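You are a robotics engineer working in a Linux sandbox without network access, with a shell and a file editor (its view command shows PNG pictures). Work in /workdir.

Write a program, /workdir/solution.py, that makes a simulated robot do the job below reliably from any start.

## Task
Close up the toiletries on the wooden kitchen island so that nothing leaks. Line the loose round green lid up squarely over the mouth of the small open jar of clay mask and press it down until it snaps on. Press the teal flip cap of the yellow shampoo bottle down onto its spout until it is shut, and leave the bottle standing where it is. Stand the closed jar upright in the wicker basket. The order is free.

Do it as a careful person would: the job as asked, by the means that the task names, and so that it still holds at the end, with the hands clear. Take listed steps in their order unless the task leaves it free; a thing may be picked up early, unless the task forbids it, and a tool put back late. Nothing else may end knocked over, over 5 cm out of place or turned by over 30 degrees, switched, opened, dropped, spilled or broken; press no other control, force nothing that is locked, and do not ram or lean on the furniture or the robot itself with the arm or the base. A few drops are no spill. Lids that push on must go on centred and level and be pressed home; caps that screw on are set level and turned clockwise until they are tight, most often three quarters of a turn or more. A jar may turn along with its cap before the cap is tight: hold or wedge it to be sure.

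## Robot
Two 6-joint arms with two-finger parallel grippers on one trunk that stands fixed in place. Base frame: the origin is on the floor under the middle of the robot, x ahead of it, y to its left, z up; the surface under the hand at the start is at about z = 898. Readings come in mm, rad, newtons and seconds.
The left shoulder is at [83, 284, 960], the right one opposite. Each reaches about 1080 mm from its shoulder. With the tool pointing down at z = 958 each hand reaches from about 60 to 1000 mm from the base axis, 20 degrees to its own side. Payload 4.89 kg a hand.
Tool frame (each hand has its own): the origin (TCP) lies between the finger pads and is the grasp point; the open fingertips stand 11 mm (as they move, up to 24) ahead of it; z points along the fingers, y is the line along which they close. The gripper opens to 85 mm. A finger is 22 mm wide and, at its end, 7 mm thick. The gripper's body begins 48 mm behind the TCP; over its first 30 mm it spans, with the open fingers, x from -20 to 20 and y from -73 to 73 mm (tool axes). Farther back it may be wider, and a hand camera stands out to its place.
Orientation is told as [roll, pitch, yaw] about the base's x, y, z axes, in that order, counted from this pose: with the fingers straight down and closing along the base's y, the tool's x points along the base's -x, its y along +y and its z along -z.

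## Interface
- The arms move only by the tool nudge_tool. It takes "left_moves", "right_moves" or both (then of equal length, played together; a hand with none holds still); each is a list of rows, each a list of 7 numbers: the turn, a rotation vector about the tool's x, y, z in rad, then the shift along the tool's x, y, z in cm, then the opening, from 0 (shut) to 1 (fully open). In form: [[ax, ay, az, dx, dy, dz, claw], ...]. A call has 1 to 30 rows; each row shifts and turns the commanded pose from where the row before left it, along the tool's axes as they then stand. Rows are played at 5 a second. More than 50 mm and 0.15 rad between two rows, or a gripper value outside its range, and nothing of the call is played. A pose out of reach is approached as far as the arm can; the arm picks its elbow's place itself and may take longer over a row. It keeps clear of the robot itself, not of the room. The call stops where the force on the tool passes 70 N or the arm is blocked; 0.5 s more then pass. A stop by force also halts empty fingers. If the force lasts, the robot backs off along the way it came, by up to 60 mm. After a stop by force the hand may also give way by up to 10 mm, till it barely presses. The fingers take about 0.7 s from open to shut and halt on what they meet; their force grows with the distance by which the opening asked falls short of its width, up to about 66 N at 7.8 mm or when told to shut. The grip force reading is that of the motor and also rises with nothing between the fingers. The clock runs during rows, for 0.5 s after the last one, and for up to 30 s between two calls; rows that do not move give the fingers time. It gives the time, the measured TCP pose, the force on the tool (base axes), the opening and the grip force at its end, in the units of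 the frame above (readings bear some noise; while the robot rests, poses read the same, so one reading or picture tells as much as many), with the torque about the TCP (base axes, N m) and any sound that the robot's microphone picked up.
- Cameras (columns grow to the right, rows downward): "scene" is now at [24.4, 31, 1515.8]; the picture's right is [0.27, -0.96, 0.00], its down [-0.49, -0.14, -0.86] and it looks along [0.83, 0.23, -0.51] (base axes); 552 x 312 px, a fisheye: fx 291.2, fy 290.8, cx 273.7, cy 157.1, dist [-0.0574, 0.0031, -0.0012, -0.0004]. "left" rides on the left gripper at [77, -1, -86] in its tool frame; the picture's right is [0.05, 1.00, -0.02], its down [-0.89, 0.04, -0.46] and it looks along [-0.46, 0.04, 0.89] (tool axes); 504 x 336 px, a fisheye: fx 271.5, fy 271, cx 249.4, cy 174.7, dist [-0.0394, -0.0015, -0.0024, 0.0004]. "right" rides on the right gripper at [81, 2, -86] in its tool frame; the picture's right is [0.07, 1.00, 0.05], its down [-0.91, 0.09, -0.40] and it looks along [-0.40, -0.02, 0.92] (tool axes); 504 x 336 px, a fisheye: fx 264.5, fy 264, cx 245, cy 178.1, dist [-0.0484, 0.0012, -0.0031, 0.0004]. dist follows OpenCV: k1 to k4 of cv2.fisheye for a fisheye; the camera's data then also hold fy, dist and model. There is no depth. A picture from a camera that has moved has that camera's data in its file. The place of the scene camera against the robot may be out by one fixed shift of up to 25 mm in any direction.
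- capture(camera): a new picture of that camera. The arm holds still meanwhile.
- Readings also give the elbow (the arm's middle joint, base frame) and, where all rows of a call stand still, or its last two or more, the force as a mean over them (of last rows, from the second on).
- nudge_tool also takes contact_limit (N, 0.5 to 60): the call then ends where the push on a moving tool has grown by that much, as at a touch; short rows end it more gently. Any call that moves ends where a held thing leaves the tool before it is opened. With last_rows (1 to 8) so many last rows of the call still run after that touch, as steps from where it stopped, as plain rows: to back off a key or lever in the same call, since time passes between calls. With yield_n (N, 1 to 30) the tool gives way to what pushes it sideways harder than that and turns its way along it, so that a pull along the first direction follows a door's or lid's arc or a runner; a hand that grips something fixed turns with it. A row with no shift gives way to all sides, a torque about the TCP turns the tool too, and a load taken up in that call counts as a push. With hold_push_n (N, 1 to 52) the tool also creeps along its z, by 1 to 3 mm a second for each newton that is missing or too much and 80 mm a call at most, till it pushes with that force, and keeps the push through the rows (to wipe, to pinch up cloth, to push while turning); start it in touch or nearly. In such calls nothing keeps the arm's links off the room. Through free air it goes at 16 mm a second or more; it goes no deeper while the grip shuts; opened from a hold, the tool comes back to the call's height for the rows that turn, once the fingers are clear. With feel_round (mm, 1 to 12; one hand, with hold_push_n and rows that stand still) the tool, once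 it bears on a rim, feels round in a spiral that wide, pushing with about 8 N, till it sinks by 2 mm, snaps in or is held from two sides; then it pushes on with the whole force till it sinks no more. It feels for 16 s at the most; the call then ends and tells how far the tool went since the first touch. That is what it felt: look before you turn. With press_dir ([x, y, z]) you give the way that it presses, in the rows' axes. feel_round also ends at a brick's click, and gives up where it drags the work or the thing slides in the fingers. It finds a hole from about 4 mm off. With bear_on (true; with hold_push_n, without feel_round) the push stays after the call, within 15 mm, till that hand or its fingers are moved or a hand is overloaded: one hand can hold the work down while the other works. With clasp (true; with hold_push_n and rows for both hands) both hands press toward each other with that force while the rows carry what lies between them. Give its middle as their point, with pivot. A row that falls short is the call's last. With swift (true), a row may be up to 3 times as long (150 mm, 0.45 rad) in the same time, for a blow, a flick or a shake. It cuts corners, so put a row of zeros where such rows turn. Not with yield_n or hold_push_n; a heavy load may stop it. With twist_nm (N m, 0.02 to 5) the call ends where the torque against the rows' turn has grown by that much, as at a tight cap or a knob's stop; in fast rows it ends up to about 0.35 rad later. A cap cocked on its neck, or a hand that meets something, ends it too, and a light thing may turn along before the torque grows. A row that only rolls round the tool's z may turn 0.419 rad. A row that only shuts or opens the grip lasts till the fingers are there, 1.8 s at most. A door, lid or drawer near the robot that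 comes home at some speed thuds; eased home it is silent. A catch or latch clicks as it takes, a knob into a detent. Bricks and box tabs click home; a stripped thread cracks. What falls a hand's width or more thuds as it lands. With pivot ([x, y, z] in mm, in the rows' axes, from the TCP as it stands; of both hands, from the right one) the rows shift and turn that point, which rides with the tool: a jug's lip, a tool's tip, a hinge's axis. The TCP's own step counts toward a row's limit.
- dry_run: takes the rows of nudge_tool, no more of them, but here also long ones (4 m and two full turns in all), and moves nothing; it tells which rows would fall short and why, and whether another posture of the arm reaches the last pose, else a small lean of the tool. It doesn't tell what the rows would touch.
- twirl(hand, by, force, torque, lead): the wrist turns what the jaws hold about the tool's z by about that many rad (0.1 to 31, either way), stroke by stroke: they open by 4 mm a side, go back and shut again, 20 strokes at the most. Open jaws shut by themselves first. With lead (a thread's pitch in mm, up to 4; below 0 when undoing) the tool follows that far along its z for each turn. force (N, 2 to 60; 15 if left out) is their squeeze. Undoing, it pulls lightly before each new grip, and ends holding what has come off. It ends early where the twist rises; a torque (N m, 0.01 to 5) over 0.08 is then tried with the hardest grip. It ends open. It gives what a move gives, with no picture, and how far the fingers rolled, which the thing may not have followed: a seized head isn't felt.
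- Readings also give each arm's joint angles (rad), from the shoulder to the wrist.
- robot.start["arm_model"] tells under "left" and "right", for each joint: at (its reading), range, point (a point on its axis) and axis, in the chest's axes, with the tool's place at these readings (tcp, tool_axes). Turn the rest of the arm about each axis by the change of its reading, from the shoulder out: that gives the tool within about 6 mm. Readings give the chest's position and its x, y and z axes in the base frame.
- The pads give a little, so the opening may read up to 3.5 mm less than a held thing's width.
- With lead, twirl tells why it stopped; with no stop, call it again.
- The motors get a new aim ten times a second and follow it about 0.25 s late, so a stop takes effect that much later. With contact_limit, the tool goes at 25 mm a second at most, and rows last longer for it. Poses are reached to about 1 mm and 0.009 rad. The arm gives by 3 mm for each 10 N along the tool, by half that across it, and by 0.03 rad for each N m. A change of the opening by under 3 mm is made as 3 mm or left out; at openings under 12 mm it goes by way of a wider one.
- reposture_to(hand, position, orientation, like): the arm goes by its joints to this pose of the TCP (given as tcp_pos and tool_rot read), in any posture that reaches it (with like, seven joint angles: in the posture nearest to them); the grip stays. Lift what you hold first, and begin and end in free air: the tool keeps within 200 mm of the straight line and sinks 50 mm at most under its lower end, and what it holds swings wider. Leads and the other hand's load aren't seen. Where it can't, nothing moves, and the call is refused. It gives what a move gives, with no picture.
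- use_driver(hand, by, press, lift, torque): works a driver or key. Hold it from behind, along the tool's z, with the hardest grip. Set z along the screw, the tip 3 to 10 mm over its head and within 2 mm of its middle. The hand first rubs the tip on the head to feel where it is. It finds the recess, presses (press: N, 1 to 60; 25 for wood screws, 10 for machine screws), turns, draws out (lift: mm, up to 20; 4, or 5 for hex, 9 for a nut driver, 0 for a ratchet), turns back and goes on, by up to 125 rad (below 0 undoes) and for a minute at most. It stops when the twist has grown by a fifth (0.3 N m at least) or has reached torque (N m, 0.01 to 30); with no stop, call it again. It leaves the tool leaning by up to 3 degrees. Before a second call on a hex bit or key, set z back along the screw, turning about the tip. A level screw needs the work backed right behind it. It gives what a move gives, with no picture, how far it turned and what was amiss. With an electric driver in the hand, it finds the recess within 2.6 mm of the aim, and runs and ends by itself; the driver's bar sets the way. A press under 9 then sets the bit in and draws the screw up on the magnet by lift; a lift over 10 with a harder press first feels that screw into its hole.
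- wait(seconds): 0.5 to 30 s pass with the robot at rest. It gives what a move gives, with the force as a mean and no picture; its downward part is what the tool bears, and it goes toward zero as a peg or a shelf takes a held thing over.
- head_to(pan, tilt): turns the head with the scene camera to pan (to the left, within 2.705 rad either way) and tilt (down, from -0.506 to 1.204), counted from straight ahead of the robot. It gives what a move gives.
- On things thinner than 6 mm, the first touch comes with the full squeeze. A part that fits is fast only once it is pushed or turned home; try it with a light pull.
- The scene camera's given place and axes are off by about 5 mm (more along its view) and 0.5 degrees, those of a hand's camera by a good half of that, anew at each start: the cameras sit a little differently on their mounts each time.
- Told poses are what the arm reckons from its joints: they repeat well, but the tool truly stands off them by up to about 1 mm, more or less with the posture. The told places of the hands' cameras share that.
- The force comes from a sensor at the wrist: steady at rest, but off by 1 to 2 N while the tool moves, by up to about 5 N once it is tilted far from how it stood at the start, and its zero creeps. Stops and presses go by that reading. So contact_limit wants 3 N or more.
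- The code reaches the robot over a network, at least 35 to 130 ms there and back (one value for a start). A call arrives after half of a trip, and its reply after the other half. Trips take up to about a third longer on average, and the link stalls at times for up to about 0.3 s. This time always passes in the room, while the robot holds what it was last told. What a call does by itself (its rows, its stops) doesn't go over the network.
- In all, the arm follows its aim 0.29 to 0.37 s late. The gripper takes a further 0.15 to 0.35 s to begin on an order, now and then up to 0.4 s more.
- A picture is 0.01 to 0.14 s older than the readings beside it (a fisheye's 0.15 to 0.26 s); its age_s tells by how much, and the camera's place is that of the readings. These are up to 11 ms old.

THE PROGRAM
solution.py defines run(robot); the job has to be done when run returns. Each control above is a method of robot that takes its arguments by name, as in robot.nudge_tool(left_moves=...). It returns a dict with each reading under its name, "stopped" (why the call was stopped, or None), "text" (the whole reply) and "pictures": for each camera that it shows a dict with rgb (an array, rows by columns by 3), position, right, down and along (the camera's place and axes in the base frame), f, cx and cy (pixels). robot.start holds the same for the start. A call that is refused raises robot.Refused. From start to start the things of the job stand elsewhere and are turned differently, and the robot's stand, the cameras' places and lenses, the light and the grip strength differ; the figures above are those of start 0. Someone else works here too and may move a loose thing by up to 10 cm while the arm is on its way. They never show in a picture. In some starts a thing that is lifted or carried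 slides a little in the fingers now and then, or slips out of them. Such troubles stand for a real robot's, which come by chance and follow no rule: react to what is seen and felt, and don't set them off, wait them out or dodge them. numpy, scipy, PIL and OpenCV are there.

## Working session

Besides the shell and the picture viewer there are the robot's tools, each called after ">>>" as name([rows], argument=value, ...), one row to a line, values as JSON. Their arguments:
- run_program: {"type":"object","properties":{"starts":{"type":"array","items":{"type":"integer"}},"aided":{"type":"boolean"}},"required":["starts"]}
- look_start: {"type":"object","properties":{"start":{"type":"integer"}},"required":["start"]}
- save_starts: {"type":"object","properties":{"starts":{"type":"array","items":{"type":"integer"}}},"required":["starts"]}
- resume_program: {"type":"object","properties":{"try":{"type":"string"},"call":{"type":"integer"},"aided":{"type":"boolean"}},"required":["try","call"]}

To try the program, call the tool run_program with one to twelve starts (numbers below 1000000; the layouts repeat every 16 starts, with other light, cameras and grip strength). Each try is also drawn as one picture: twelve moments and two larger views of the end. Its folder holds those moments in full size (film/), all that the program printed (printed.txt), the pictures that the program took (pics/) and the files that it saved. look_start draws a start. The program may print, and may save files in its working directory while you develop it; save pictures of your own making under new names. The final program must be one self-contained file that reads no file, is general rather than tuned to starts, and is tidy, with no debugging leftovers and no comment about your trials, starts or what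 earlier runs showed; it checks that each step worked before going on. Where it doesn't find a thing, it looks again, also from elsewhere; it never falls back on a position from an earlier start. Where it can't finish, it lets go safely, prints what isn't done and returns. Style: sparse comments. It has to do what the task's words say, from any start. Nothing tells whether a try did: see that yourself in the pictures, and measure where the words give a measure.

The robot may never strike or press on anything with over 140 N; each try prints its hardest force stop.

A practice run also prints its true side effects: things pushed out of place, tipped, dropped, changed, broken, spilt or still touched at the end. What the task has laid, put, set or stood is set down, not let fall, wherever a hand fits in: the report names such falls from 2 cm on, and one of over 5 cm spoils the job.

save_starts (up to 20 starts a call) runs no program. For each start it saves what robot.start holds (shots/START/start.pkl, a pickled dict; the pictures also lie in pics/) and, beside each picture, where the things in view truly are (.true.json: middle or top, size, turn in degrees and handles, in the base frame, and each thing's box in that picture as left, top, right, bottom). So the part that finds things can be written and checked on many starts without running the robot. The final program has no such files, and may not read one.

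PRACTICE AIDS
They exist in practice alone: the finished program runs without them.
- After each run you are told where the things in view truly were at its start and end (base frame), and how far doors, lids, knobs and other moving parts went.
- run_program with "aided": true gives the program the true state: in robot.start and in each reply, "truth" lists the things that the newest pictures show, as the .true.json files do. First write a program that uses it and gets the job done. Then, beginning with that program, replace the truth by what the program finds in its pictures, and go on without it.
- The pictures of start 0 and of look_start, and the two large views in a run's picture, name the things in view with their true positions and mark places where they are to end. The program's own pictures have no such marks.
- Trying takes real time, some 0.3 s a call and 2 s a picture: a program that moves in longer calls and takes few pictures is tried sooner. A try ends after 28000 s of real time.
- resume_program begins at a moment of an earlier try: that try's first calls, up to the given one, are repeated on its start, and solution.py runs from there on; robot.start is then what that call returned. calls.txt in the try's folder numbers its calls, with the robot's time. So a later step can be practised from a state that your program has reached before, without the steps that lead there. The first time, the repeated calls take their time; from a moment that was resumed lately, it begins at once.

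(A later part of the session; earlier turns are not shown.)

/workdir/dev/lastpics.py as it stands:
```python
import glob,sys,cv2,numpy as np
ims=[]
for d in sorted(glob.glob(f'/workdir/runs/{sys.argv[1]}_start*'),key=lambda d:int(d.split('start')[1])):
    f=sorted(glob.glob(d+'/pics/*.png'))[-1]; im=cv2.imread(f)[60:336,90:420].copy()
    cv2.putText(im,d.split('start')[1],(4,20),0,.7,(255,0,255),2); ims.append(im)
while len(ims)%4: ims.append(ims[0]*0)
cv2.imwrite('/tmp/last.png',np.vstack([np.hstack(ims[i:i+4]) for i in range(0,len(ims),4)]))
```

View /tmp/m.png

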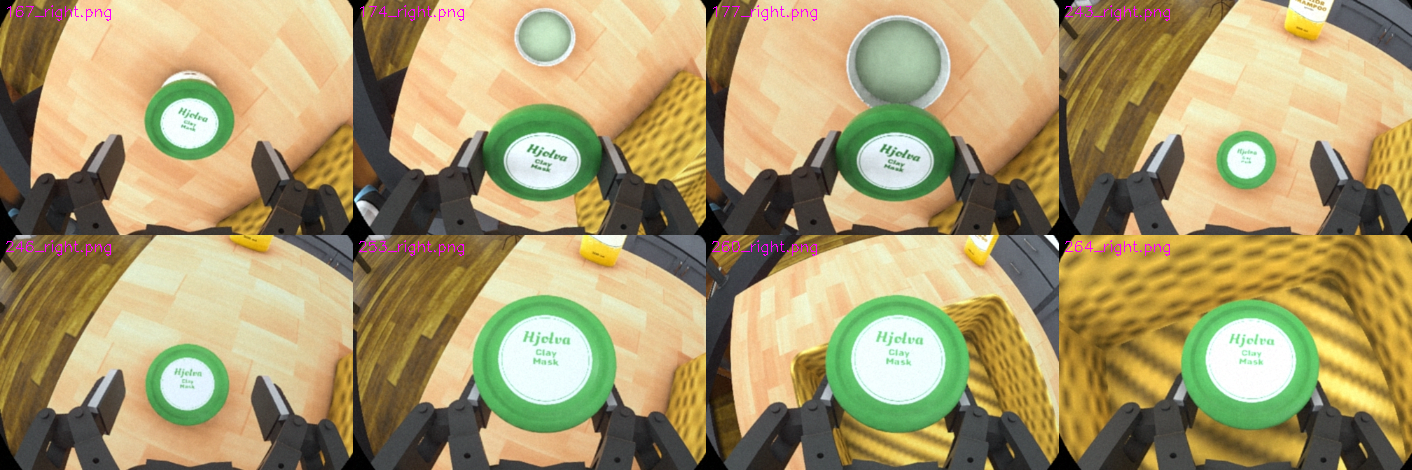

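>>> run_program(starts=[312,313,314,315,4108,52717,90030,311151,468208,600001,733330,888883])

```text
start 312: the program ran to its end; ended at 340 s after 191 calls; force stops 0; side effects: none; picture: runs/049_start312/film.png
truly, at the start (base frame, mm): clay mask jar middle [681.0, -222.0, 924.0], turned 177.0 degrees; junior shampoo bottle flip lid middle [875.0, -32.0, 1108.0], turned to 132.7 degrees (shut 0.0, open 150.0); cart basket top [866.0, -376.0, 905.0], turned -48.0 degrees; lid middle [535.0, -172.0, 904.0], turned -52.0 degrees
truly, at the end (base frame, mm): clay mask jar middle [840.0, -400.0, 930.0], turned 117.0 degrees; junior shampoo bottle flip lid middle [845.0, -55.0, 1100.0], turned to -0.0 degrees (shut 0.0, open 150.0); cart basket top [866.0, -376.0, 905.0], turned -48.0 degrees
truly, parts that move: junior shampoo bottle flip lid turns from 0 (shut) to 150 (open) degrees: 132.7 at the start, -0 to 132.7 on the way, -0 at the end; left island basket slides from 0 (shut) to 240 (open) mm: 0 at the start, 0 to 0 on the way, 0 at the end; right island basket slides from 0 (shut) to 240 (open) mm: 0 at the start, 0 to 0 on the way, 0 at the end
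Done.

start 313: the program ran to its end; ended at 332 s after 174 calls; force stops 0; side effects: none; picture: runs/049_start313/film.png
truly, at the start (base frame, mm): clay mask jar middle [685.0, 128.0, 932.0], turned -59.0 degrees; junior shampoo bottle flip lid middle [894.0, 74.0, 1118.0], turned to 124.3 degrees (shut 0.0, open 150.0); lid middle [559.0, -67.0, 912.0], turned -42.0 degrees; chili can middle [676.0, -64.0, 962.0], turned 45.0 degrees
truly, at the end (base frame, mm): clay mask jar middle [1000.0, -208.0, 938.0], turned -104.0 degrees; junior shampoo bottle flip lid middle [869.0, 48.0, 1107.0], turned to -0.0 degrees (shut 0.0, open 150.0)
truly, parts that move: junior shampoo bottle flip lid turns from 0 (shut) to 150 (open) degrees: 124.3 at the start, -0 to 124.3 on the way, -0 at the end; left island basket slides from 0 (shut) to 240 (open) mm: 0 at the start, 0 to 0 on the way, 0 at the end; right island basket slides from 0 (shut) to 240 (open) mm: 0 at the start, 0 to 0 on the way, 0 at the end
Done.

start 314: the program ran to its end; ended at 319 s after 172 calls; force stops 0; side effects: none; picture: runs/049_start314/film.png
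truly, at the start (base frame, mm): clay mask jar middle [624.0, -181.0, 921.0], turned 176.0 degrees; junior shampoo bottle flip lid middle [947.0, 61.0, 1112.0], turned to 103.3 degrees (shut 0.0, open 150.0); cart basket top [1020.0, -274.0, 902.0], turned 49.0 degrees
truly, at the end (base frame, mm): junior shampoo bottle flip lid middle [925.0, 42.0, 1097.0], turned to -0.0 degrees (shut 0.0, open 150.0); cart basket top [1020.0, -274.0, 902.0], turned 49.0 degrees
truly, parts that move: junior shampoo bottle flip lid turns from 0 (shut) to 150 (open) degrees: 103.3 at the start, -0 to 103.3 on the way, -0 at the end; left island basket slides from 0 (shut) to 240 (open) mm: 0 at the start, 0 to 0 on the way, 0 at the end; right island basket slides from 0 (shut) to 240 (open) mm: 0 at the start, 0 to 0 on the way, 0 at the end
Done.

start 315: the program ran to its end; ended at 324 s after 175 calls; force stops 0; side effects: none; picture: runs/049_start315/film.png
truly, at the start (base frame, mm): clay mask jar middle [535.0, 273.0, 917.0], turned 82.0 degrees; junior shampoo bottle flip lid middle [680.0, 413.0, 1101.0], turned to 131.4 degrees (shut 0.0, open 150.0); cart basket top [767.0, -72.0, 898.0], turned 76.0 degrees; lid middle [544.0, 86.0, 897.0], turned -33.0 degrees
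truly, at the end (base frame, mm): clay mask jar middle [729.0, -79.0, 923.0], turned 19.0 degrees; junior shampoo bottle flip lid middle [656.0, 384.0, 1092.0], turned to -0.0 degrees (shut 0.0, open 150.0)
truly, parts that move: junior shampoo bottle flip lid turns from 0 (shut) to 150 (open) degrees: 131.4 at the start, -0 to 131.4 on the way, -0 at the end; left island basket slides from 0 (shut) to 240 (open) mm: 0 at the start, 0 to 0 on the way, 0 at the end; right island basket slides from 0 (shut) to 240 (open) mm: 0 at the start, 0 to 0 on the way, 0 at the end
Done.

start 4108: the program ran to its end; ended at 304 s after 163 calls; force stops 0; side effects: none; picture: runs/049_start4108/film.png
truly, at the start (base frame, mm): clay mask jar middle [600.0, 63.0, 928.0], turned -166.0 degrees; junior shampoo bottle flip lid middle [787.0, 264.0, 1118.0], turned to 105.8 degrees (shut 0.0, open 150.0); cart basket top [989.0, -55.0, 909.0], turned 123.0 degrees; mug middle [641.0, 218.0, 950.0], turned -68.0 degrees; junior shampoo bottle middle [767.0, 241.0, 1000.0], turned -42.0 degrees; lid middle [523.0, -13.0, 908.0], turned -40.0 degrees; brown sugar canister middle [655.0, -216.0, 988.0], turned -86.0 degrees
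truly, at the end (base frame, mm): clay mask jar middle [935.0, -78.0, 933.0], turned -122.0 degrees; junior shampoo bottle flip lid middle [767.0, 241.0, 1103.0], turned to -0.0 degrees (shut 0.0, open 150.0)
truly, parts that move: junior shampoo bottle flip lid turns from 0 (shut) to 150 (open) degrees: 105.8 at the start, -0 to 105.8 on the way, -0 at the end; left island basket slides from 0 (shut) to 240 (open) mm: 0 at the start, 0 to 0 on the way, 0 at the end; right island basket slides from 0 (shut) to 240 (open) mm: 0 at the start, 0 to 0 on the way, 0 at the end
Done.

start 52717: the program ran to its end; ended at 481 s after 257 calls; force stops 0; side effects: none; picture: runs/049_start52717/film.png
truly, at the start (base frame, mm): clay mask jar middle [723.0, -13.0, 925.0], turned -12.0 degrees; junior shampoo bottle flip lid middle [982.0, -46.0, 1107.0], turned to 139.2 degrees (shut 0.0, open 150.0); pineapple can middle [621.0, -246.0, 955.0], turned 84.0 degrees; lid middle [600.0, -121.0, 905.0], turned -47.0 degrees
truly, at the end (base frame, mm): clay mask jar middle [889.0, -464.0, 931.0], turned -46.0 degrees; junior shampoo bottle flip lid middle [951.0, -70.0, 1100.0], turned to -0.0 degrees (shut 0.0, open 150.0); cart basket top [908.0, -431.0, 906.0], turned 139.0 degrees
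truly, parts that move: junior shampoo bottle flip lid turns from 0 (shut) to 150 (open) degrees: 139.2 at the start, -0 to 139.2 on the way, -0 at the end; left island basket slides from 0 (shut) to 240 (open) mm: 0 at the start, 0 to 0 on the way, 0 at the end; right island basket slides from 0 (shut) to 240 (open) mm: 0 at the start, 0 to 0 on the way, 0 at the end
Trouble in trying to snap the lid on the jar: the lid did not come up
Done.

start 90030: the program ran to its end; ended at 336 s after 176 calls; force stops 0; side effects: none; picture: runs/049_start90030/film.png
truly, at the start (base frame, mm): clay mask jar middle [670.0, 180.0, 931.0], turned -163.0 degrees; junior shampoo bottle flip lid middle [930.0, 346.0, 1121.0], turned to 104.9 degrees (shut 0.0, open 150.0); lid middle [584.0, -3.0, 911.0], turned -41.0 degrees; chickpeas can middle [648.0, -212.0, 961.0], turned -58.0 degrees
truly, at the end (base frame, mm): clay mask jar middle [951.0, -96.0, 937.0], turned 132.0 degrees; junior shampoo bottle flip lid middle [910.0, 323.0, 1106.0], turned to -0.0 degrees (shut 0.0, open 150.0)
truly, parts that move: junior shampoo bottle flip lid turns from 0 (shut) to 150 (open) degrees: 104.9 at the start, -0 to 104.9 on the way, -0 at the end; left island basket slides from 0 (shut) to 240 (open) mm: 0 at the start, 0 to 0 on the way, 0 at the end; right island basket slides from 0 (shut) to 240 (open) mm: 0 at the start, 0 to 0 on the way, 0 at the end
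Done.

start 311151: the program ran to its end; ended at 334 s after 176 calls; force stops 0; side effects: none; picture: runs/049_start311151/film.png
truly, at the start (base frame, mm): clay mask jar middle [525.0, 93.0, 932.0], turned 58.0 degrees; junior shampoo bottle flip lid middle [782.0, 293.0, 1113.0], turned to 138.9 degrees (shut 0.0, open 150.0)
truly, at the end (base frame, mm): junior shampoo bottle flip lid middle [756.0, 264.0, 1107.0], turned to -0.0 degrees (shut 0.0, open 150.0)
truly, parts that move: junior shampoo bottle flip lid turns from 0 (shut) to 150 (open) degrees: 138.9 at the start, -0 to 138.9 on the way, -0 at the end; left island basket slides from 0 (shut) to 240 (open) mm: 0 at the start, 0 to 0 on the way, 0 at the end; right island basket slides from 0 (shut) to 240 (open) mm: 0 at the start, 0 to 0 on the way, 0 at the end
Done.

start 468208: the program ran to its end; ended at 388 s after 222 calls; force stops 0; side effects: none; picture: runs/049_start468208/film.png
truly, at the start (base frame, mm): clay mask jar middle [736.0, 425.0, 922.0], turned -27.0 degrees; junior shampoo bottle flip lid middle [875.0, 423.0, 1112.0], turned to 110.0 degrees (shut 0.0, open 150.0); cart basket top [870.0, 35.0, 904.0], turned -26.0 degrees; lid middle [540.0, 51.0, 903.0], turned -35.0 degrees
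truly, at the end (base frame, mm): clay mask jar middle [872.0, -13.0, 928.0], turned -74.0 degrees; junior shampoo bottle flip lid middle [855.0, 398.0, 1098.0], turned to -0.0 degrees (shut 0.0, open 150.0); cart basket top [870.0, 35.0, 904.0], turned -26.0 degrees
truly, parts that move: junior shampoo bottle flip lid turns from 0 (shut) to 150 (open) degrees: 110 at the start, -0 to 110 on the way, -0 at the end; left island basket slides from 0 (shut) to 240 (open) mm: 0 at the start, 0 to 0 on the way, 0 at the end; right island basket slides from 0 (shut) to 240 (open) mm: 0 at the start, 0 to 0 on the way, 0 at the end
Done.

start 600001: the program ran to its end; ended at 377 s after 192 calls; force stops 0; side effects: none; picture: runs/049_start600001/film.png
truly, at the start (base frame, mm): clay mask jar middle [581.0, -213.0, 931.0], turned 61.0 degrees; junior shampoo bottle flip lid middle [910.0, 16.0, 1116.0], turned to 129.9 degrees (shut 0.0, open 150.0); cart basket top [842.0, -405.0, 912.0], turned -148.0 degrees; lid middle [567.0, -104.0, 911.0], turned -49.0 degrees; black beans can middle [689.0, -118.0, 962.0], turned -48.0 degrees
truly, at the end (base frame, mm): clay mask jar middle [839.0, -385.0, 937.0], turned 43.0 degrees; junior shampoo bottle flip lid middle [883.0, -9.0, 1107.0], turned to -0.0 degrees (shut 0.0, open 150.0); cart basket top [842.0, -405.0, 912.0], turned -148.0 degrees
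truly, parts that move: junior shampoo bottle flip lid turns from 0 (shut) to 150 (open) degrees: 129.9 at the start, -0 to 129.9 on the way, -0 at the end; left island basket slides from 0 (shut) to 240 (open) mm: 0 at the start, 0 to 0 on the way, 0 at the end; right island basket slides from 0 (shut) to 240 (open) mm: 0 at the start, 0 to 0 on the way, 0 at the end
Done.

start 733330: the program ran to its end; ended at 296 s after 157 calls; force stops 0; side effects: none; picture: runs/049_start733330/film.png
truly, at the start (base frame, mm): clay mask jar middle [720.0, 40.0, 932.0], turned 52.0 degrees; junior shampoo bottle flip lid middle [965.0, 239.0, 1122.0], turned to 106.6 degrees (shut 0.0, open 150.0); cart basket top [930.0, -261.0, 913.0], turned -142.0 degrees; lid middle [584.0, -41.0, 912.0], turned -46.0 degrees
truly, at the end (base frame, mm): clay mask jar middle [888.0, -239.0, 938.0], turned 37.0 degrees; junior shampoo bottle flip lid middle [942.0, 219.0, 1107.0], turned to -0.0 degrees (shut 0.0, open 150.0)
truly, parts that move: junior shampoo bottle flip lid turns from 0 (shut) to 150 (open) degrees: 106.6 at the start, -0 to 106.6 on the way, -0 at the end; left island basket slides from 0 (shut) to 240 (open) mm: 0 at the start, 0 to 0 on the way, 0 at the end; right island basket slides from 0 (shut) to 240 (open) mm: 0 at the start, 0 to 0 on the way, 0 at the end
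Done.

start 888883: the program ran to its end; ended at 336 s after 186 calls; force stops 0; side effects: none; picture: runs/049_start888883/film.png
truly, at the start (base frame, mm): clay mask jar middle [815.0, 282.0, 919.0], turned 177.0 degrees; junior shampoo bottle flip lid middle [968.0, 288.0, 1104.0], turned to 129.7 degrees (shut 0.0, open 150.0); lid middle [570.0, -45.0, 899.0], turned -47.0 degrees
truly, at the end (base frame, mm): clay mask jar middle [985.0, -192.0, 925.0], turned -168.0 degrees; junior shampoo bottle flip lid middle [940.0, 262.0, 1095.0], turned to -0.0 degrees (shut 0.0, open 150.0)
truly, parts that move: junior shampoo bottle flip lid turns from 0 (shut) to 150 (open) degrees: 129.7 at the start, -0 to 129.7 on the way, -0 at the end; left island basket slides from 0 (shut) to 240 (open) mm: 0 at the start, 0 to 0 on the way, 0 at the end; right island basket slides from 0 (shut) to 240 (open) mm: 0 at the start, 0 to 0 on the way, 0 at the end
Done.
```

```bash
cd /workdir && python3 dev/lastpics.py 049; grep -n "" runs/049_start52717/calls.txt | sed -n 120,150p | tr '\n' ';' | cut -c1-900; ls runs/049_start52717/pics/*.png | xargs -n1 basename | tr '\n' ' '; echo; ls runs/048_start304/pics/*.png | xargs -n1 basename | tr '\n' ' '
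```

```text
120:120 213.7 s nudge_tool;121:121 218.5 s nudge_tool;122:122 220.2 s nudge_tool;123:123 222.2 s nudge_tool;124:124 223.3 s wait;125:125 223.5 s capture;126:126 227.6 s nudge_tool;127:127 228.7 s wait;128:128 228.8 s capture;129:129 232.5 s nudge_tool;130:130 233.6 s wait;131:131 233.8 s capture;132:132 239.9 s nudge_tool;133:133 240.9 s nudge_tool;134:134 243.1 s nudge_tool;135:135 245.9 s nudge_tool;136:136 247.9 s nudge_tool;137:137 249.6 s nudge_tool;138:138 254.3 s nudge_tool;139:139 260.0 s nudge_tool;140:140 261.2 s wait;141:141 261.3 s capture;142:142 262.5 s nudge_tool;143:143 263.6 s wait;144:144 263.7 s capture;145:145 266.8 s nudge_tool;146:146 267.9 s wait;147:147 268.0 s capture;148:148 269.2 s nudge_tool;149:149 270.3 s wait;150:150 270.4 s capture;
000_left.png 000_right.png 000_scene.png 006_scene.png 011_left.png 014_left.png 018_left.png 022_left.png 025_left.png 029_left.png 032_left.png 036_left.png 041_right.png 045_right.png 048_right.png 052_right.png 056_right.png 059_right.png 063_right.png 066_right.png 070_right.png 074_right.png 081_left.png 085_left.png 089_left.png 097_left.png 101_left.png 104_left.png 108_left.png 116_left.png 119_left.png 123_left.png 126_left.png 135_left.png 141_right.png 152_right.png 155_right.png 159_right.png 171_left.png 174_left.png 177_left.png 180_left.png 184_left.png 187_left.png 190_left.png 193_left.png 198_right.png 201_right.png 204_right.png 207_right.png 211_right.png 214_right.png 217_right.png 220_right.png 224_right.png 227_right.png 234_right.png 237_right.png 240_right.png 255_right.png 267_right.png 270_right.png 274_right.png 280_right.png 285_right.png 289_right.png 294_right.png 296_right.png 
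000_left.png 000_right.png 000_scene.png 006_scene.png 010_left.png 013_left.png 017_left.png 020_left.png 024_left.png 027_left.png 031_left.png 034_left.png 041_right.png 044_right.png 048_right.png 051_right.png 055_right.png 058_right.png 062_right.png 065_right.png 071_left.png 075_left.png 079_left.png 083_left.png 086_left.png 095_left.png 098_left.png 102_left.png 105_left.png 114_left.png 118_left.png 132_left.png 135_left.png 139_left.png 146_left.png 154_left.png 157_left.png 160_left.png 164_left.png 167_left.png 170_left.png 173_left.png 176_left.png 181_right.png 184_right.png 187_right.png 191_right.png 194_right.png 197_right.png 200_right.png 203_right.png 208_left.png 211_left.png 218_left.png 221_left.png 225_left.png 235_left.png 247_left.png 251_left.png 254_left.png 260_left.png 266_left.png 270_left.png 276_left.png 278_left.png 
```

View /tmp/last.png

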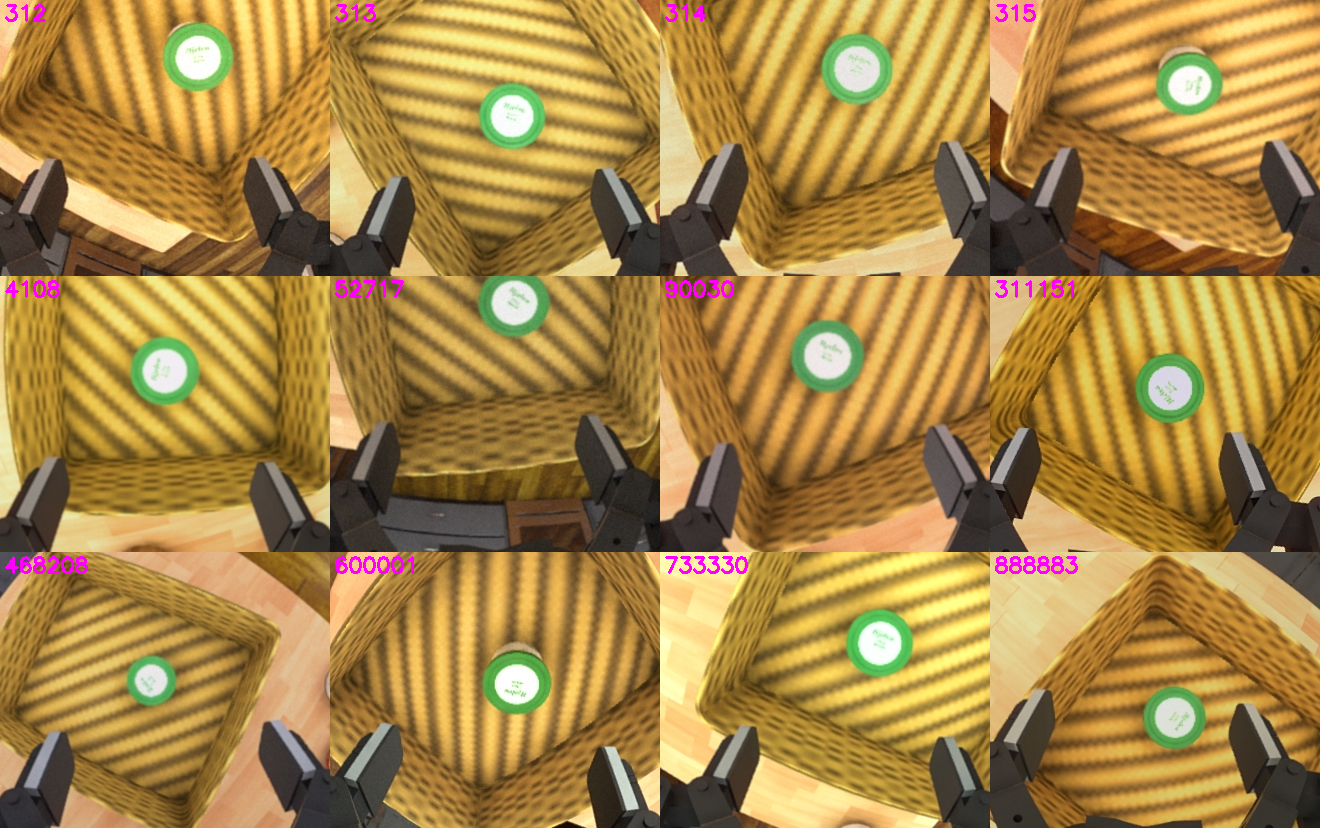

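```bash
cd /workdir && python3 - <<'E'
import glob,cv2,numpy as np
sel=['runs/049_start52717/pics/'+n+'.png' for n in ('141_right','155_right','159_right','224_right')]+['runs/048_start304/pics/'+n+'.png' for n in ('139_left','146_left','208_left')]+[sorted(glob.glob('runs/049_start468208/pics/*.png'))[-17]]
ims=[cv2.resize(cv2.imread(f),None,fx=.62,fy=.62) for f in sel]
for im,f in zip(ims,sel): cv2.putText(im,f.split('start')[-1],(4,16),0,.5,(255,0,255),1)
cv2.imwrite('/tmp/m.png',np.vstack([np.hstack(ims[:4]),np.hstack(ims[4:])]))
E
```

```text
(no output)
```

View /tmp/m.png

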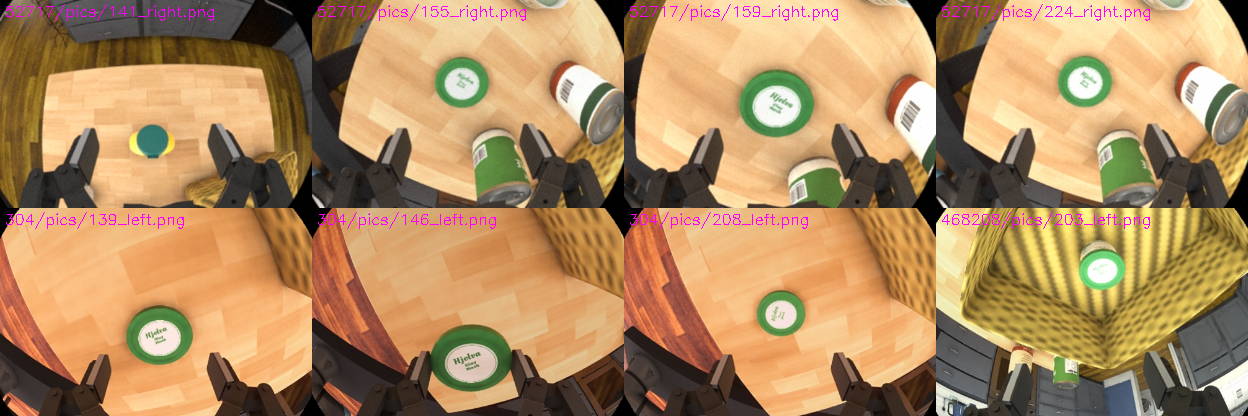

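>>> run_program(starts=[1012,1013,1014,1015,1016,1017,1018,1019,1020,1021,1022,1023])

```text
start 1012: the program ran to its end; ended at 352 s after 187 calls; force stops 0; side effects: none; picture: runs/050_start1012/film.png
truly, at the start (base frame, mm): clay mask jar middle [653.0, -119.0, 917.0], turned -74.0 degrees; junior shampoo bottle flip lid middle [856.0, 63.0, 1101.0], turned to 131.2 degrees (shut 0.0, open 150.0); cart basket top [912.0, -259.0, 899.0], turned 120.0 degrees; lid middle [530.0, -87.0, 897.0], turned -46.0 degrees; spaghetti box middle [676.0, 113.0, 1023.0], turned -115.0 degrees
truly, at the end (base frame, mm): clay mask jar middle [871.0, -274.0, 923.0], turned -149.0 degrees; junior shampoo bottle flip lid middle [827.0, 39.0, 1093.0], turned to -0.0 degrees (shut 0.0, open 150.0); cart basket top [912.0, -259.0, 899.0], turned 120.0 degrees
truly, parts that move: junior shampoo bottle flip lid turns from 0 (shut) to 150 (open) degrees: 131.2 at the start, -0 to 131.2 on the way, -0 at the end; left island basket slides from 0 (shut) to 240 (open) mm: 0 at the start, 0 to 0 on the way, 0 at the end; right island basket slides from 0 (shut) to 240 (open) mm: 0 at the start, 0 to 0 on the way, 0 at the end
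Done.

start 1013: the program ran to its end; ended at 403 s after 210 calls; force stops 0; side effects: none; picture: runs/050_start1013/film.png
truly, at the start (base frame, mm): clay mask jar middle [710.0, 116.0, 921.0], turned 6.0 degrees; junior shampoo bottle flip lid middle [912.0, 59.0, 1101.0], turned to 146.3 degrees (shut 0.0, open 150.0); cart basket top [802.0, -231.0, 903.0], turned -141.0 degrees; lid middle [558.0, -60.0, 902.0], turned -45.0 degrees
truly, at the end (base frame, mm): clay mask jar middle [825.0, -241.0, 927.0], turned 16.0 degrees; junior shampoo bottle flip lid middle [882.0, 32.0, 1097.0], turned to -0.0 degrees (shut 0.0, open 150.0); cart basket top [802.0, -231.0, 903.0], turned -141.0 degrees
truly, parts that move: junior shampoo bottle flip lid turns from 0 (shut) to 150 (open) degrees: 146.3 at the start, -0 to 146.3 on the way, -0 at the end; left island basket slides from 0 (shut) to 240 (open) mm: 0 at the start, 0 to 0 on the way, 0 at the end; right island basket slides from 0 (shut) to 240 (open) mm: 0 at the start, 0 to 0 on the way, 0 at the end
Done.

start 1014: the program ran to its end; ended at 365 s after 189 calls; force stops 0; side effects: none; picture: runs/050_start1014/film.png
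truly, at the start (base frame, mm): clay mask jar middle [585.0, 203.0, 916.0], turned 109.0 degrees; junior shampoo bottle flip lid middle [726.0, 396.0, 1095.0], turned to 148.3 degrees (shut 0.0, open 150.0); lid middle [580.0, 83.0, 897.0], turned -33.0 degrees; junior shampoo bottle middle [701.0, 364.0, 989.0], turned -38.0 degrees
truly, at the end (base frame, mm): clay mask jar middle [967.0, -80.0, 922.0], turned 124.0 degrees; junior shampoo bottle flip lid middle [701.0, 364.0, 1092.0], turned to -0.0 degrees (shut 0.0, open 150.0)
truly, parts that move: junior shampoo bottle flip lid turns from 0 (shut) to 150 (open) degrees: 148.3 at the start, -0 to 148.3 on the way, -0 at the end; left island basket slides from 0 (shut) to 240 (open) mm: 0 at the start, 0 to 0 on the way, 0 at the end; right island basket slides from 0 (shut) to 240 (open) mm: 0 at the start, 0 to 0 on the way, 0 at the end
Done.

start 1015: the program ran to its end; ended at 351 s after 189 calls; force stops 0; side effects: none; picture: runs/050_start1015/film.png
truly, at the start (base frame, mm): clay mask jar middle [838.0, 125.0, 934.0], turned 86.0 degrees; junior shampoo bottle flip lid middle [924.0, 222.0, 1113.0], turned to 148.0 degrees (shut 0.0, open 150.0); lid middle [532.0, -78.0, 914.0], turned -45.0 degrees; ground coffee tub middle [722.0, -3.0, 979.0], turned -82.0 degrees
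truly, at the end (base frame, mm): clay mask jar middle [920.0, -305.0, 940.0], turned 56.0 degrees; junior shampoo bottle flip lid middle [893.0, 195.0, 1109.0], turned to -0.0 degrees (shut 0.0, open 150.0)
truly, parts that move: junior shampoo bottle flip lid turns from 0 (shut) to 150 (open) degrees: 148 at the start, -0 to 148 on the way, -0 at the end; left island basket slides from 0 (shut) to 240 (open) mm: 0 at the start, 0 to 0 on the way, 0 at the end; right island basket slides from 0 (shut) to 240 (open) mm: 0 at the start, 0 to 0 on the way, 0 at the end
Done.

start 1016: the program ran to its end; ended at 366 s after 196 calls; force stops 0; side effects: none; picture: runs/050_start1016/film.png
truly, at the start (base frame, mm): clay mask jar middle [681.0, -222.0, 924.0], turned 177.0 degrees; junior shampoo bottle flip lid middle [875.0, -32.0, 1108.0], turned to 132.7 degrees (shut 0.0, open 150.0); cart basket top [866.0, -376.0, 905.0], turned -48.0 degrees; lid middle [535.0, -172.0, 904.0], turned -52.0 degrees
truly, at the end (base frame, mm): clay mask jar middle [856.0, -400.0, 930.0], turned 141.0 degrees; junior shampoo bottle flip lid middle [845.0, -55.0, 1100.0], turned to -0.0 degrees (shut 0.0, open 150.0); cart basket top [866.0, -376.0, 905.0], turned -48.0 degrees
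truly, parts that move: junior shampoo bottle flip lid turns from 0 (shut) to 150 (open) degrees: 132.7 at the start, -0 to 132.7 on the way, -0 at the end; left island basket slides from 0 (shut) to 240 (open) mm: 0 at the start, 0 to 0 on the way, 0 at the end; right island basket slides from 0 (shut) to 240 (open) mm: 0 at the start, 0 to 0 on the way, 0 at the end
Done.

start 1017: the program ran to its end; ended at 337 s after 172 calls; force stops 0; side effects: none; picture: runs/050_start1017/film.png
truly, at the start (base frame, mm): clay mask jar middle [685.0, 128.0, 932.0], turned -59.0 degrees; junior shampoo bottle flip lid middle [894.0, 73.0, 1118.0], turned to 124.3 degrees (shut 0.0, open 150.0); lid middle [559.0, -67.0, 912.0], turned -42.0 degrees; chili can middle [676.0, -64.0, 962.0], turned 45.0 degrees
truly, at the end (base frame, mm): clay mask jar middle [1000.0, -209.0, 938.0], turned -107.0 degrees; junior shampoo bottle flip lid middle [869.0, 48.0, 1107.0], turned to -0.0 degrees (shut 0.0, open 150.0)
truly, parts that move: junior shampoo bottle flip lid turns from 0 (shut) to 150 (open) degrees: 124.3 at the start, -0 to 124.3 on the way, -0 at the end; left island basket slides from 0 (shut) to 240 (open) mm: 0 at the start, 0 to 0 on the way, 0 at the end; right island basket slides from 0 (shut) to 240 (open) mm: 0 at the start, 0 to 0 on the way, 0 at the end
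Done.

start 1018: the program ran to its end; ended at 328 s after 175 calls; force stops 0; side effects: none; picture: runs/050_start1018/film.png
truly, at the start (base frame, mm): clay mask jar middle [624.0, -181.0, 921.0], turned 176.0 degrees; junior shampoo bottle flip lid middle [947.0, 61.0, 1112.0], turned to 103.3 degrees (shut 0.0, open 150.0); cart basket top [1020.0, -274.0, 902.0], turned 49.0 degrees; lid middle [602.0, -45.0, 901.0], turned -54.0 degrees
truly, at the end (base frame, mm): junior shampoo bottle flip lid middle [925.0, 42.0, 1097.0], turned to -0.0 degrees (shut 0.0, open 150.0); cart basket top [1020.0, -274.0, 902.0], turned 49.0 degrees
truly, parts that move: junior shampoo bottle flip lid turns from 0 (shut) to 150 (open) degrees: 103.3 at the start, -0 to 103.3 on the way, -0 at the end; left island basket slides from 0 (shut) to 240 (open) mm: 0 at the start, 0 to 0 on the way, 0 at the end; right island basket slides from 0 (shut) to 240 (open) mm: 0 at the start, 0 to 0 on the way, 0 at the end
Done.

start 1019: the program ran to its end; ended at 336 s after 189 calls; force stops 0; side effects: none; picture: runs/050_start1019/film.png
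truly, at the start (base frame, mm): clay mask jar middle [535.0, 273.0, 917.0], turned 82.0 degrees; junior shampoo bottle flip lid middle [679.0, 414.0, 1101.0], turned to 131.4 degrees (shut 0.0, open 150.0); cart basket top [767.0, -72.0, 898.0], turned 76.0 degrees; lid middle [544.0, 86.0, 897.0], turned -33.0 degrees; junior shampoo bottle middle [656.0, 384.0, 990.0], turned -38.0 degrees
truly, at the end (base frame, mm): clay mask jar middle [744.0, -48.0, 923.0], turned 112.0 degrees; junior shampoo bottle flip lid middle [656.0, 384.0, 1092.0], turned to -0.0 degrees (shut 0.0, open 150.0)
truly, parts that move: junior shampoo bottle flip lid turns from 0 (shut) to 150 (open) degrees: 131.4 at the start, -0 to 131.4 on the way, -0 at the end; left island basket slides from 0 (shut) to 240 (open) mm: 0 at the start, 0 to 0 on the way, 0 at the end; right island basket slides from 0 (shut) to 240 (open) mm: 0 at the start, 0 to 0 on the way, 0 at the end
Done.

start 1020: the program ran to its end; ended at 334 s after 177 calls; force stops 0; side effects: none; picture: runs/050_start1020/film.png
truly, at the start (base frame, mm): clay mask jar middle [600.0, 63.0, 928.0], turned -166.0 degrees; junior shampoo bottle flip lid middle [787.0, 264.0, 1118.0], turned to 105.8 degrees (shut 0.0, open 150.0); cart basket top [989.0, -55.0, 909.0], turned 123.0 degrees; mug middle [641.0, 218.0, 950.0], turned -68.0 degrees; lid middle [523.0, -13.0, 908.0], turned -40.0 degrees; brown sugar canister middle [655.0, -216.0, 988.0], turned -86.0 degrees
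truly, at the end (base frame, mm): clay mask jar middle [936.0, -33.0, 933.0], turned -92.0 degrees; junior shampoo bottle flip lid middle [767.0, 241.0, 1103.0], turned to -0.0 degrees (shut 0.0, open 150.0)
truly, parts that move: junior shampoo bottle flip lid turns from 0 (shut) to 150 (open) degrees: 105.8 at the start, -0 to 105.8 on the way, -0 at the end; left island basket slides from 0 (shut) to 240 (open) mm: 0 at the start, 0 to 0 on the way, 0 at the end; right island basket slides from 0 (shut) to 240 (open) mm: 0 at the start, 0 to 0 on the way, 0 at the end
Done.

start 1021: the program ran to its end; ended at 347 s after 183 calls; force stops 0; side effects: none; picture: runs/050_start1021/film.png
truly, at the start (base frame, mm): clay mask jar middle [723.0, -13.0, 925.0], turned -12.0 degrees; junior shampoo bottle flip lid middle [982.0, -46.0, 1107.0], turned to 139.2 degrees (shut 0.0, open 150.0); pineapple can middle [621.0, -246.0, 955.0], turned 84.0 degrees
truly, at the end (base frame, mm): clay mask jar middle [889.0, -448.0, 931.0], turned -43.0 degrees; junior shampoo bottle flip lid middle [951.0, -70.0, 1100.0], turned to -0.0 degrees (shut 0.0, open 150.0); cart basket top [908.0, -431.0, 906.0], turned 139.0 degrees
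truly, parts that move: junior shampoo bottle flip lid turns from 0 (shut) to 150 (open) degrees: 139.2 at the start, -0 to 139.2 on the way, -0 at the end; left island basket slides from 0 (shut) to 240 (open) mm: 0 at the start, 0 to 0 on the way, 0 at the end; right island basket slides from 0 (shut) to 240 (open) mm: 0 at the start, 0 to 0 on the way, 0 at the end
Done.

start 1022: the program ran to its end; ended at 325 s after 167 calls; force stops 0; side effects: none; picture: runs/050_start1022/film.png
truly, at the start (base frame, mm): clay mask jar middle [670.0, 180.0, 931.0], turned -163.0 degrees; junior shampoo bottle flip lid middle [930.0, 346.0, 1121.0], turned to 104.9 degrees (shut 0.0, open 150.0); cart basket top [991.0, -124.0, 912.0], turned 47.0 degrees; lid middle [584.0, -3.0, 911.0], turned -41.0 degrees; chickpeas can middle [648.0, -212.0, 961.0], turned -58.0 degrees
truly, at the end (base frame, mm): clay mask jar middle [952.0, -96.0, 937.0], turned 136.0 degrees; junior shampoo bottle flip lid middle [910.0, 323.0, 1106.0], turned to -0.0 degrees (shut 0.0, open 150.0)
truly, parts that move: junior shampoo bottle flip lid turns from 0 (shut) to 150 (open) degrees: 104.9 at the start, -0 to 104.9 on the way, -0 at the end; left island basket slides from 0 (shut) to 240 (open) mm: 0 at the start, 0 to 0 on the way, 0 at the end; right island basket slides from 0 (shut) to 240 (open) mm: 0 at the start, 0 to 0 on the way, 0 at the end
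Done.

start 1023: the program ran to its end; ended at 354 s after 181 calls; force stops 0; side effects: none; picture: runs/050_start1023/film.png
truly, at the start (base frame, mm): clay mask jar middle [525.0, 93.0, 932.0], turned 58.0 degrees; junior shampoo bottle flip lid middle [782.0, 293.0, 1113.0], turned to 138.9 degrees (shut 0.0, open 150.0); lid middle [590.0, -14.0, 912.0], turned -44.0 degrees
truly, at the end (base frame, mm): clay mask jar middle [936.0, 48.0, 937.0], turned -2.0 degrees; junior shampoo bottle flip lid middle [756.0, 264.0, 1107.0], turned to -0.0 degrees (shut 0.0, open 150.0)
truly, parts that move: junior shampoo bottle flip lid turns from 0 (shut) to 150 (open) degrees: 138.9 at the start, 0 to 138.9 on the way, -0 at the end; left island basket slides from 0 (shut) to 240 (open) mm: 0 at the start, 0 to 0 on the way, 0 at the end; right island basket slides from 0 (shut) to 240 (open) mm: 0 at the start, 0 to 0 on the way, 0 at the end
Done.
```

```bash
cd /workdir && python3 dev/lastpics.py 050; for r in 048_start300 049_start312 050_start1023; do cmp solution.py runs/$r/solution.py && echo same $r; done; grep -c "truth\|pickle\|open(" solution.py; cat runs/04[89]_*/printed.txt runs/050_*/printed.txt | sort | uniq -c | cut -c1-200
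```

```text
same 048_start300
same 049_start312
same 050_start1023
0
     36 Done.
      1 Trouble in trying to snap the lid on the jar: the arm was stopped on its way: stopped in row 6 (left hand): the held thing left the tool; the commanded pose is now the measured one
      1 Trouble in trying to snap the lid on the jar: the lid did not come up
      1 Trouble in trying to stand the closed jar in the basket: the lid does not bear the jar
```

View /tmp/last.png

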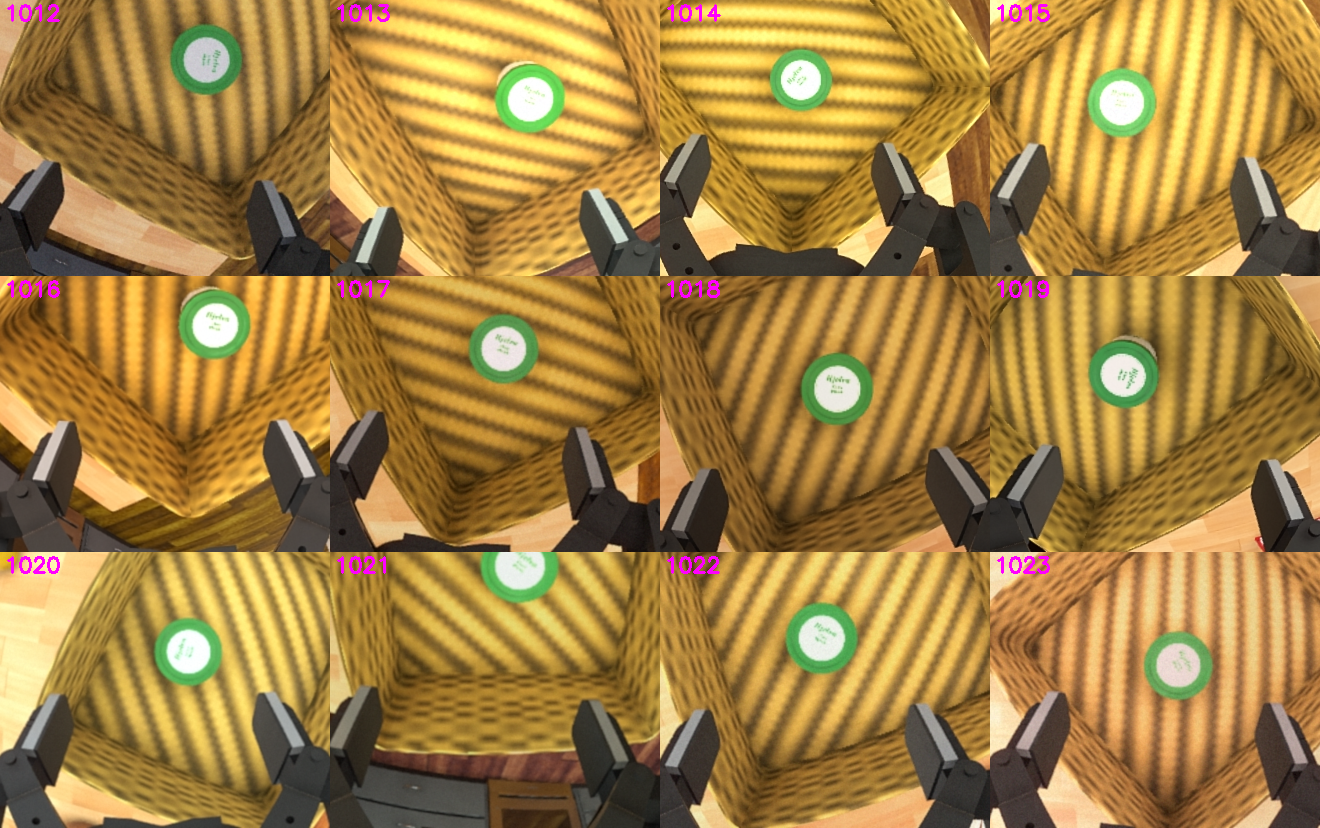

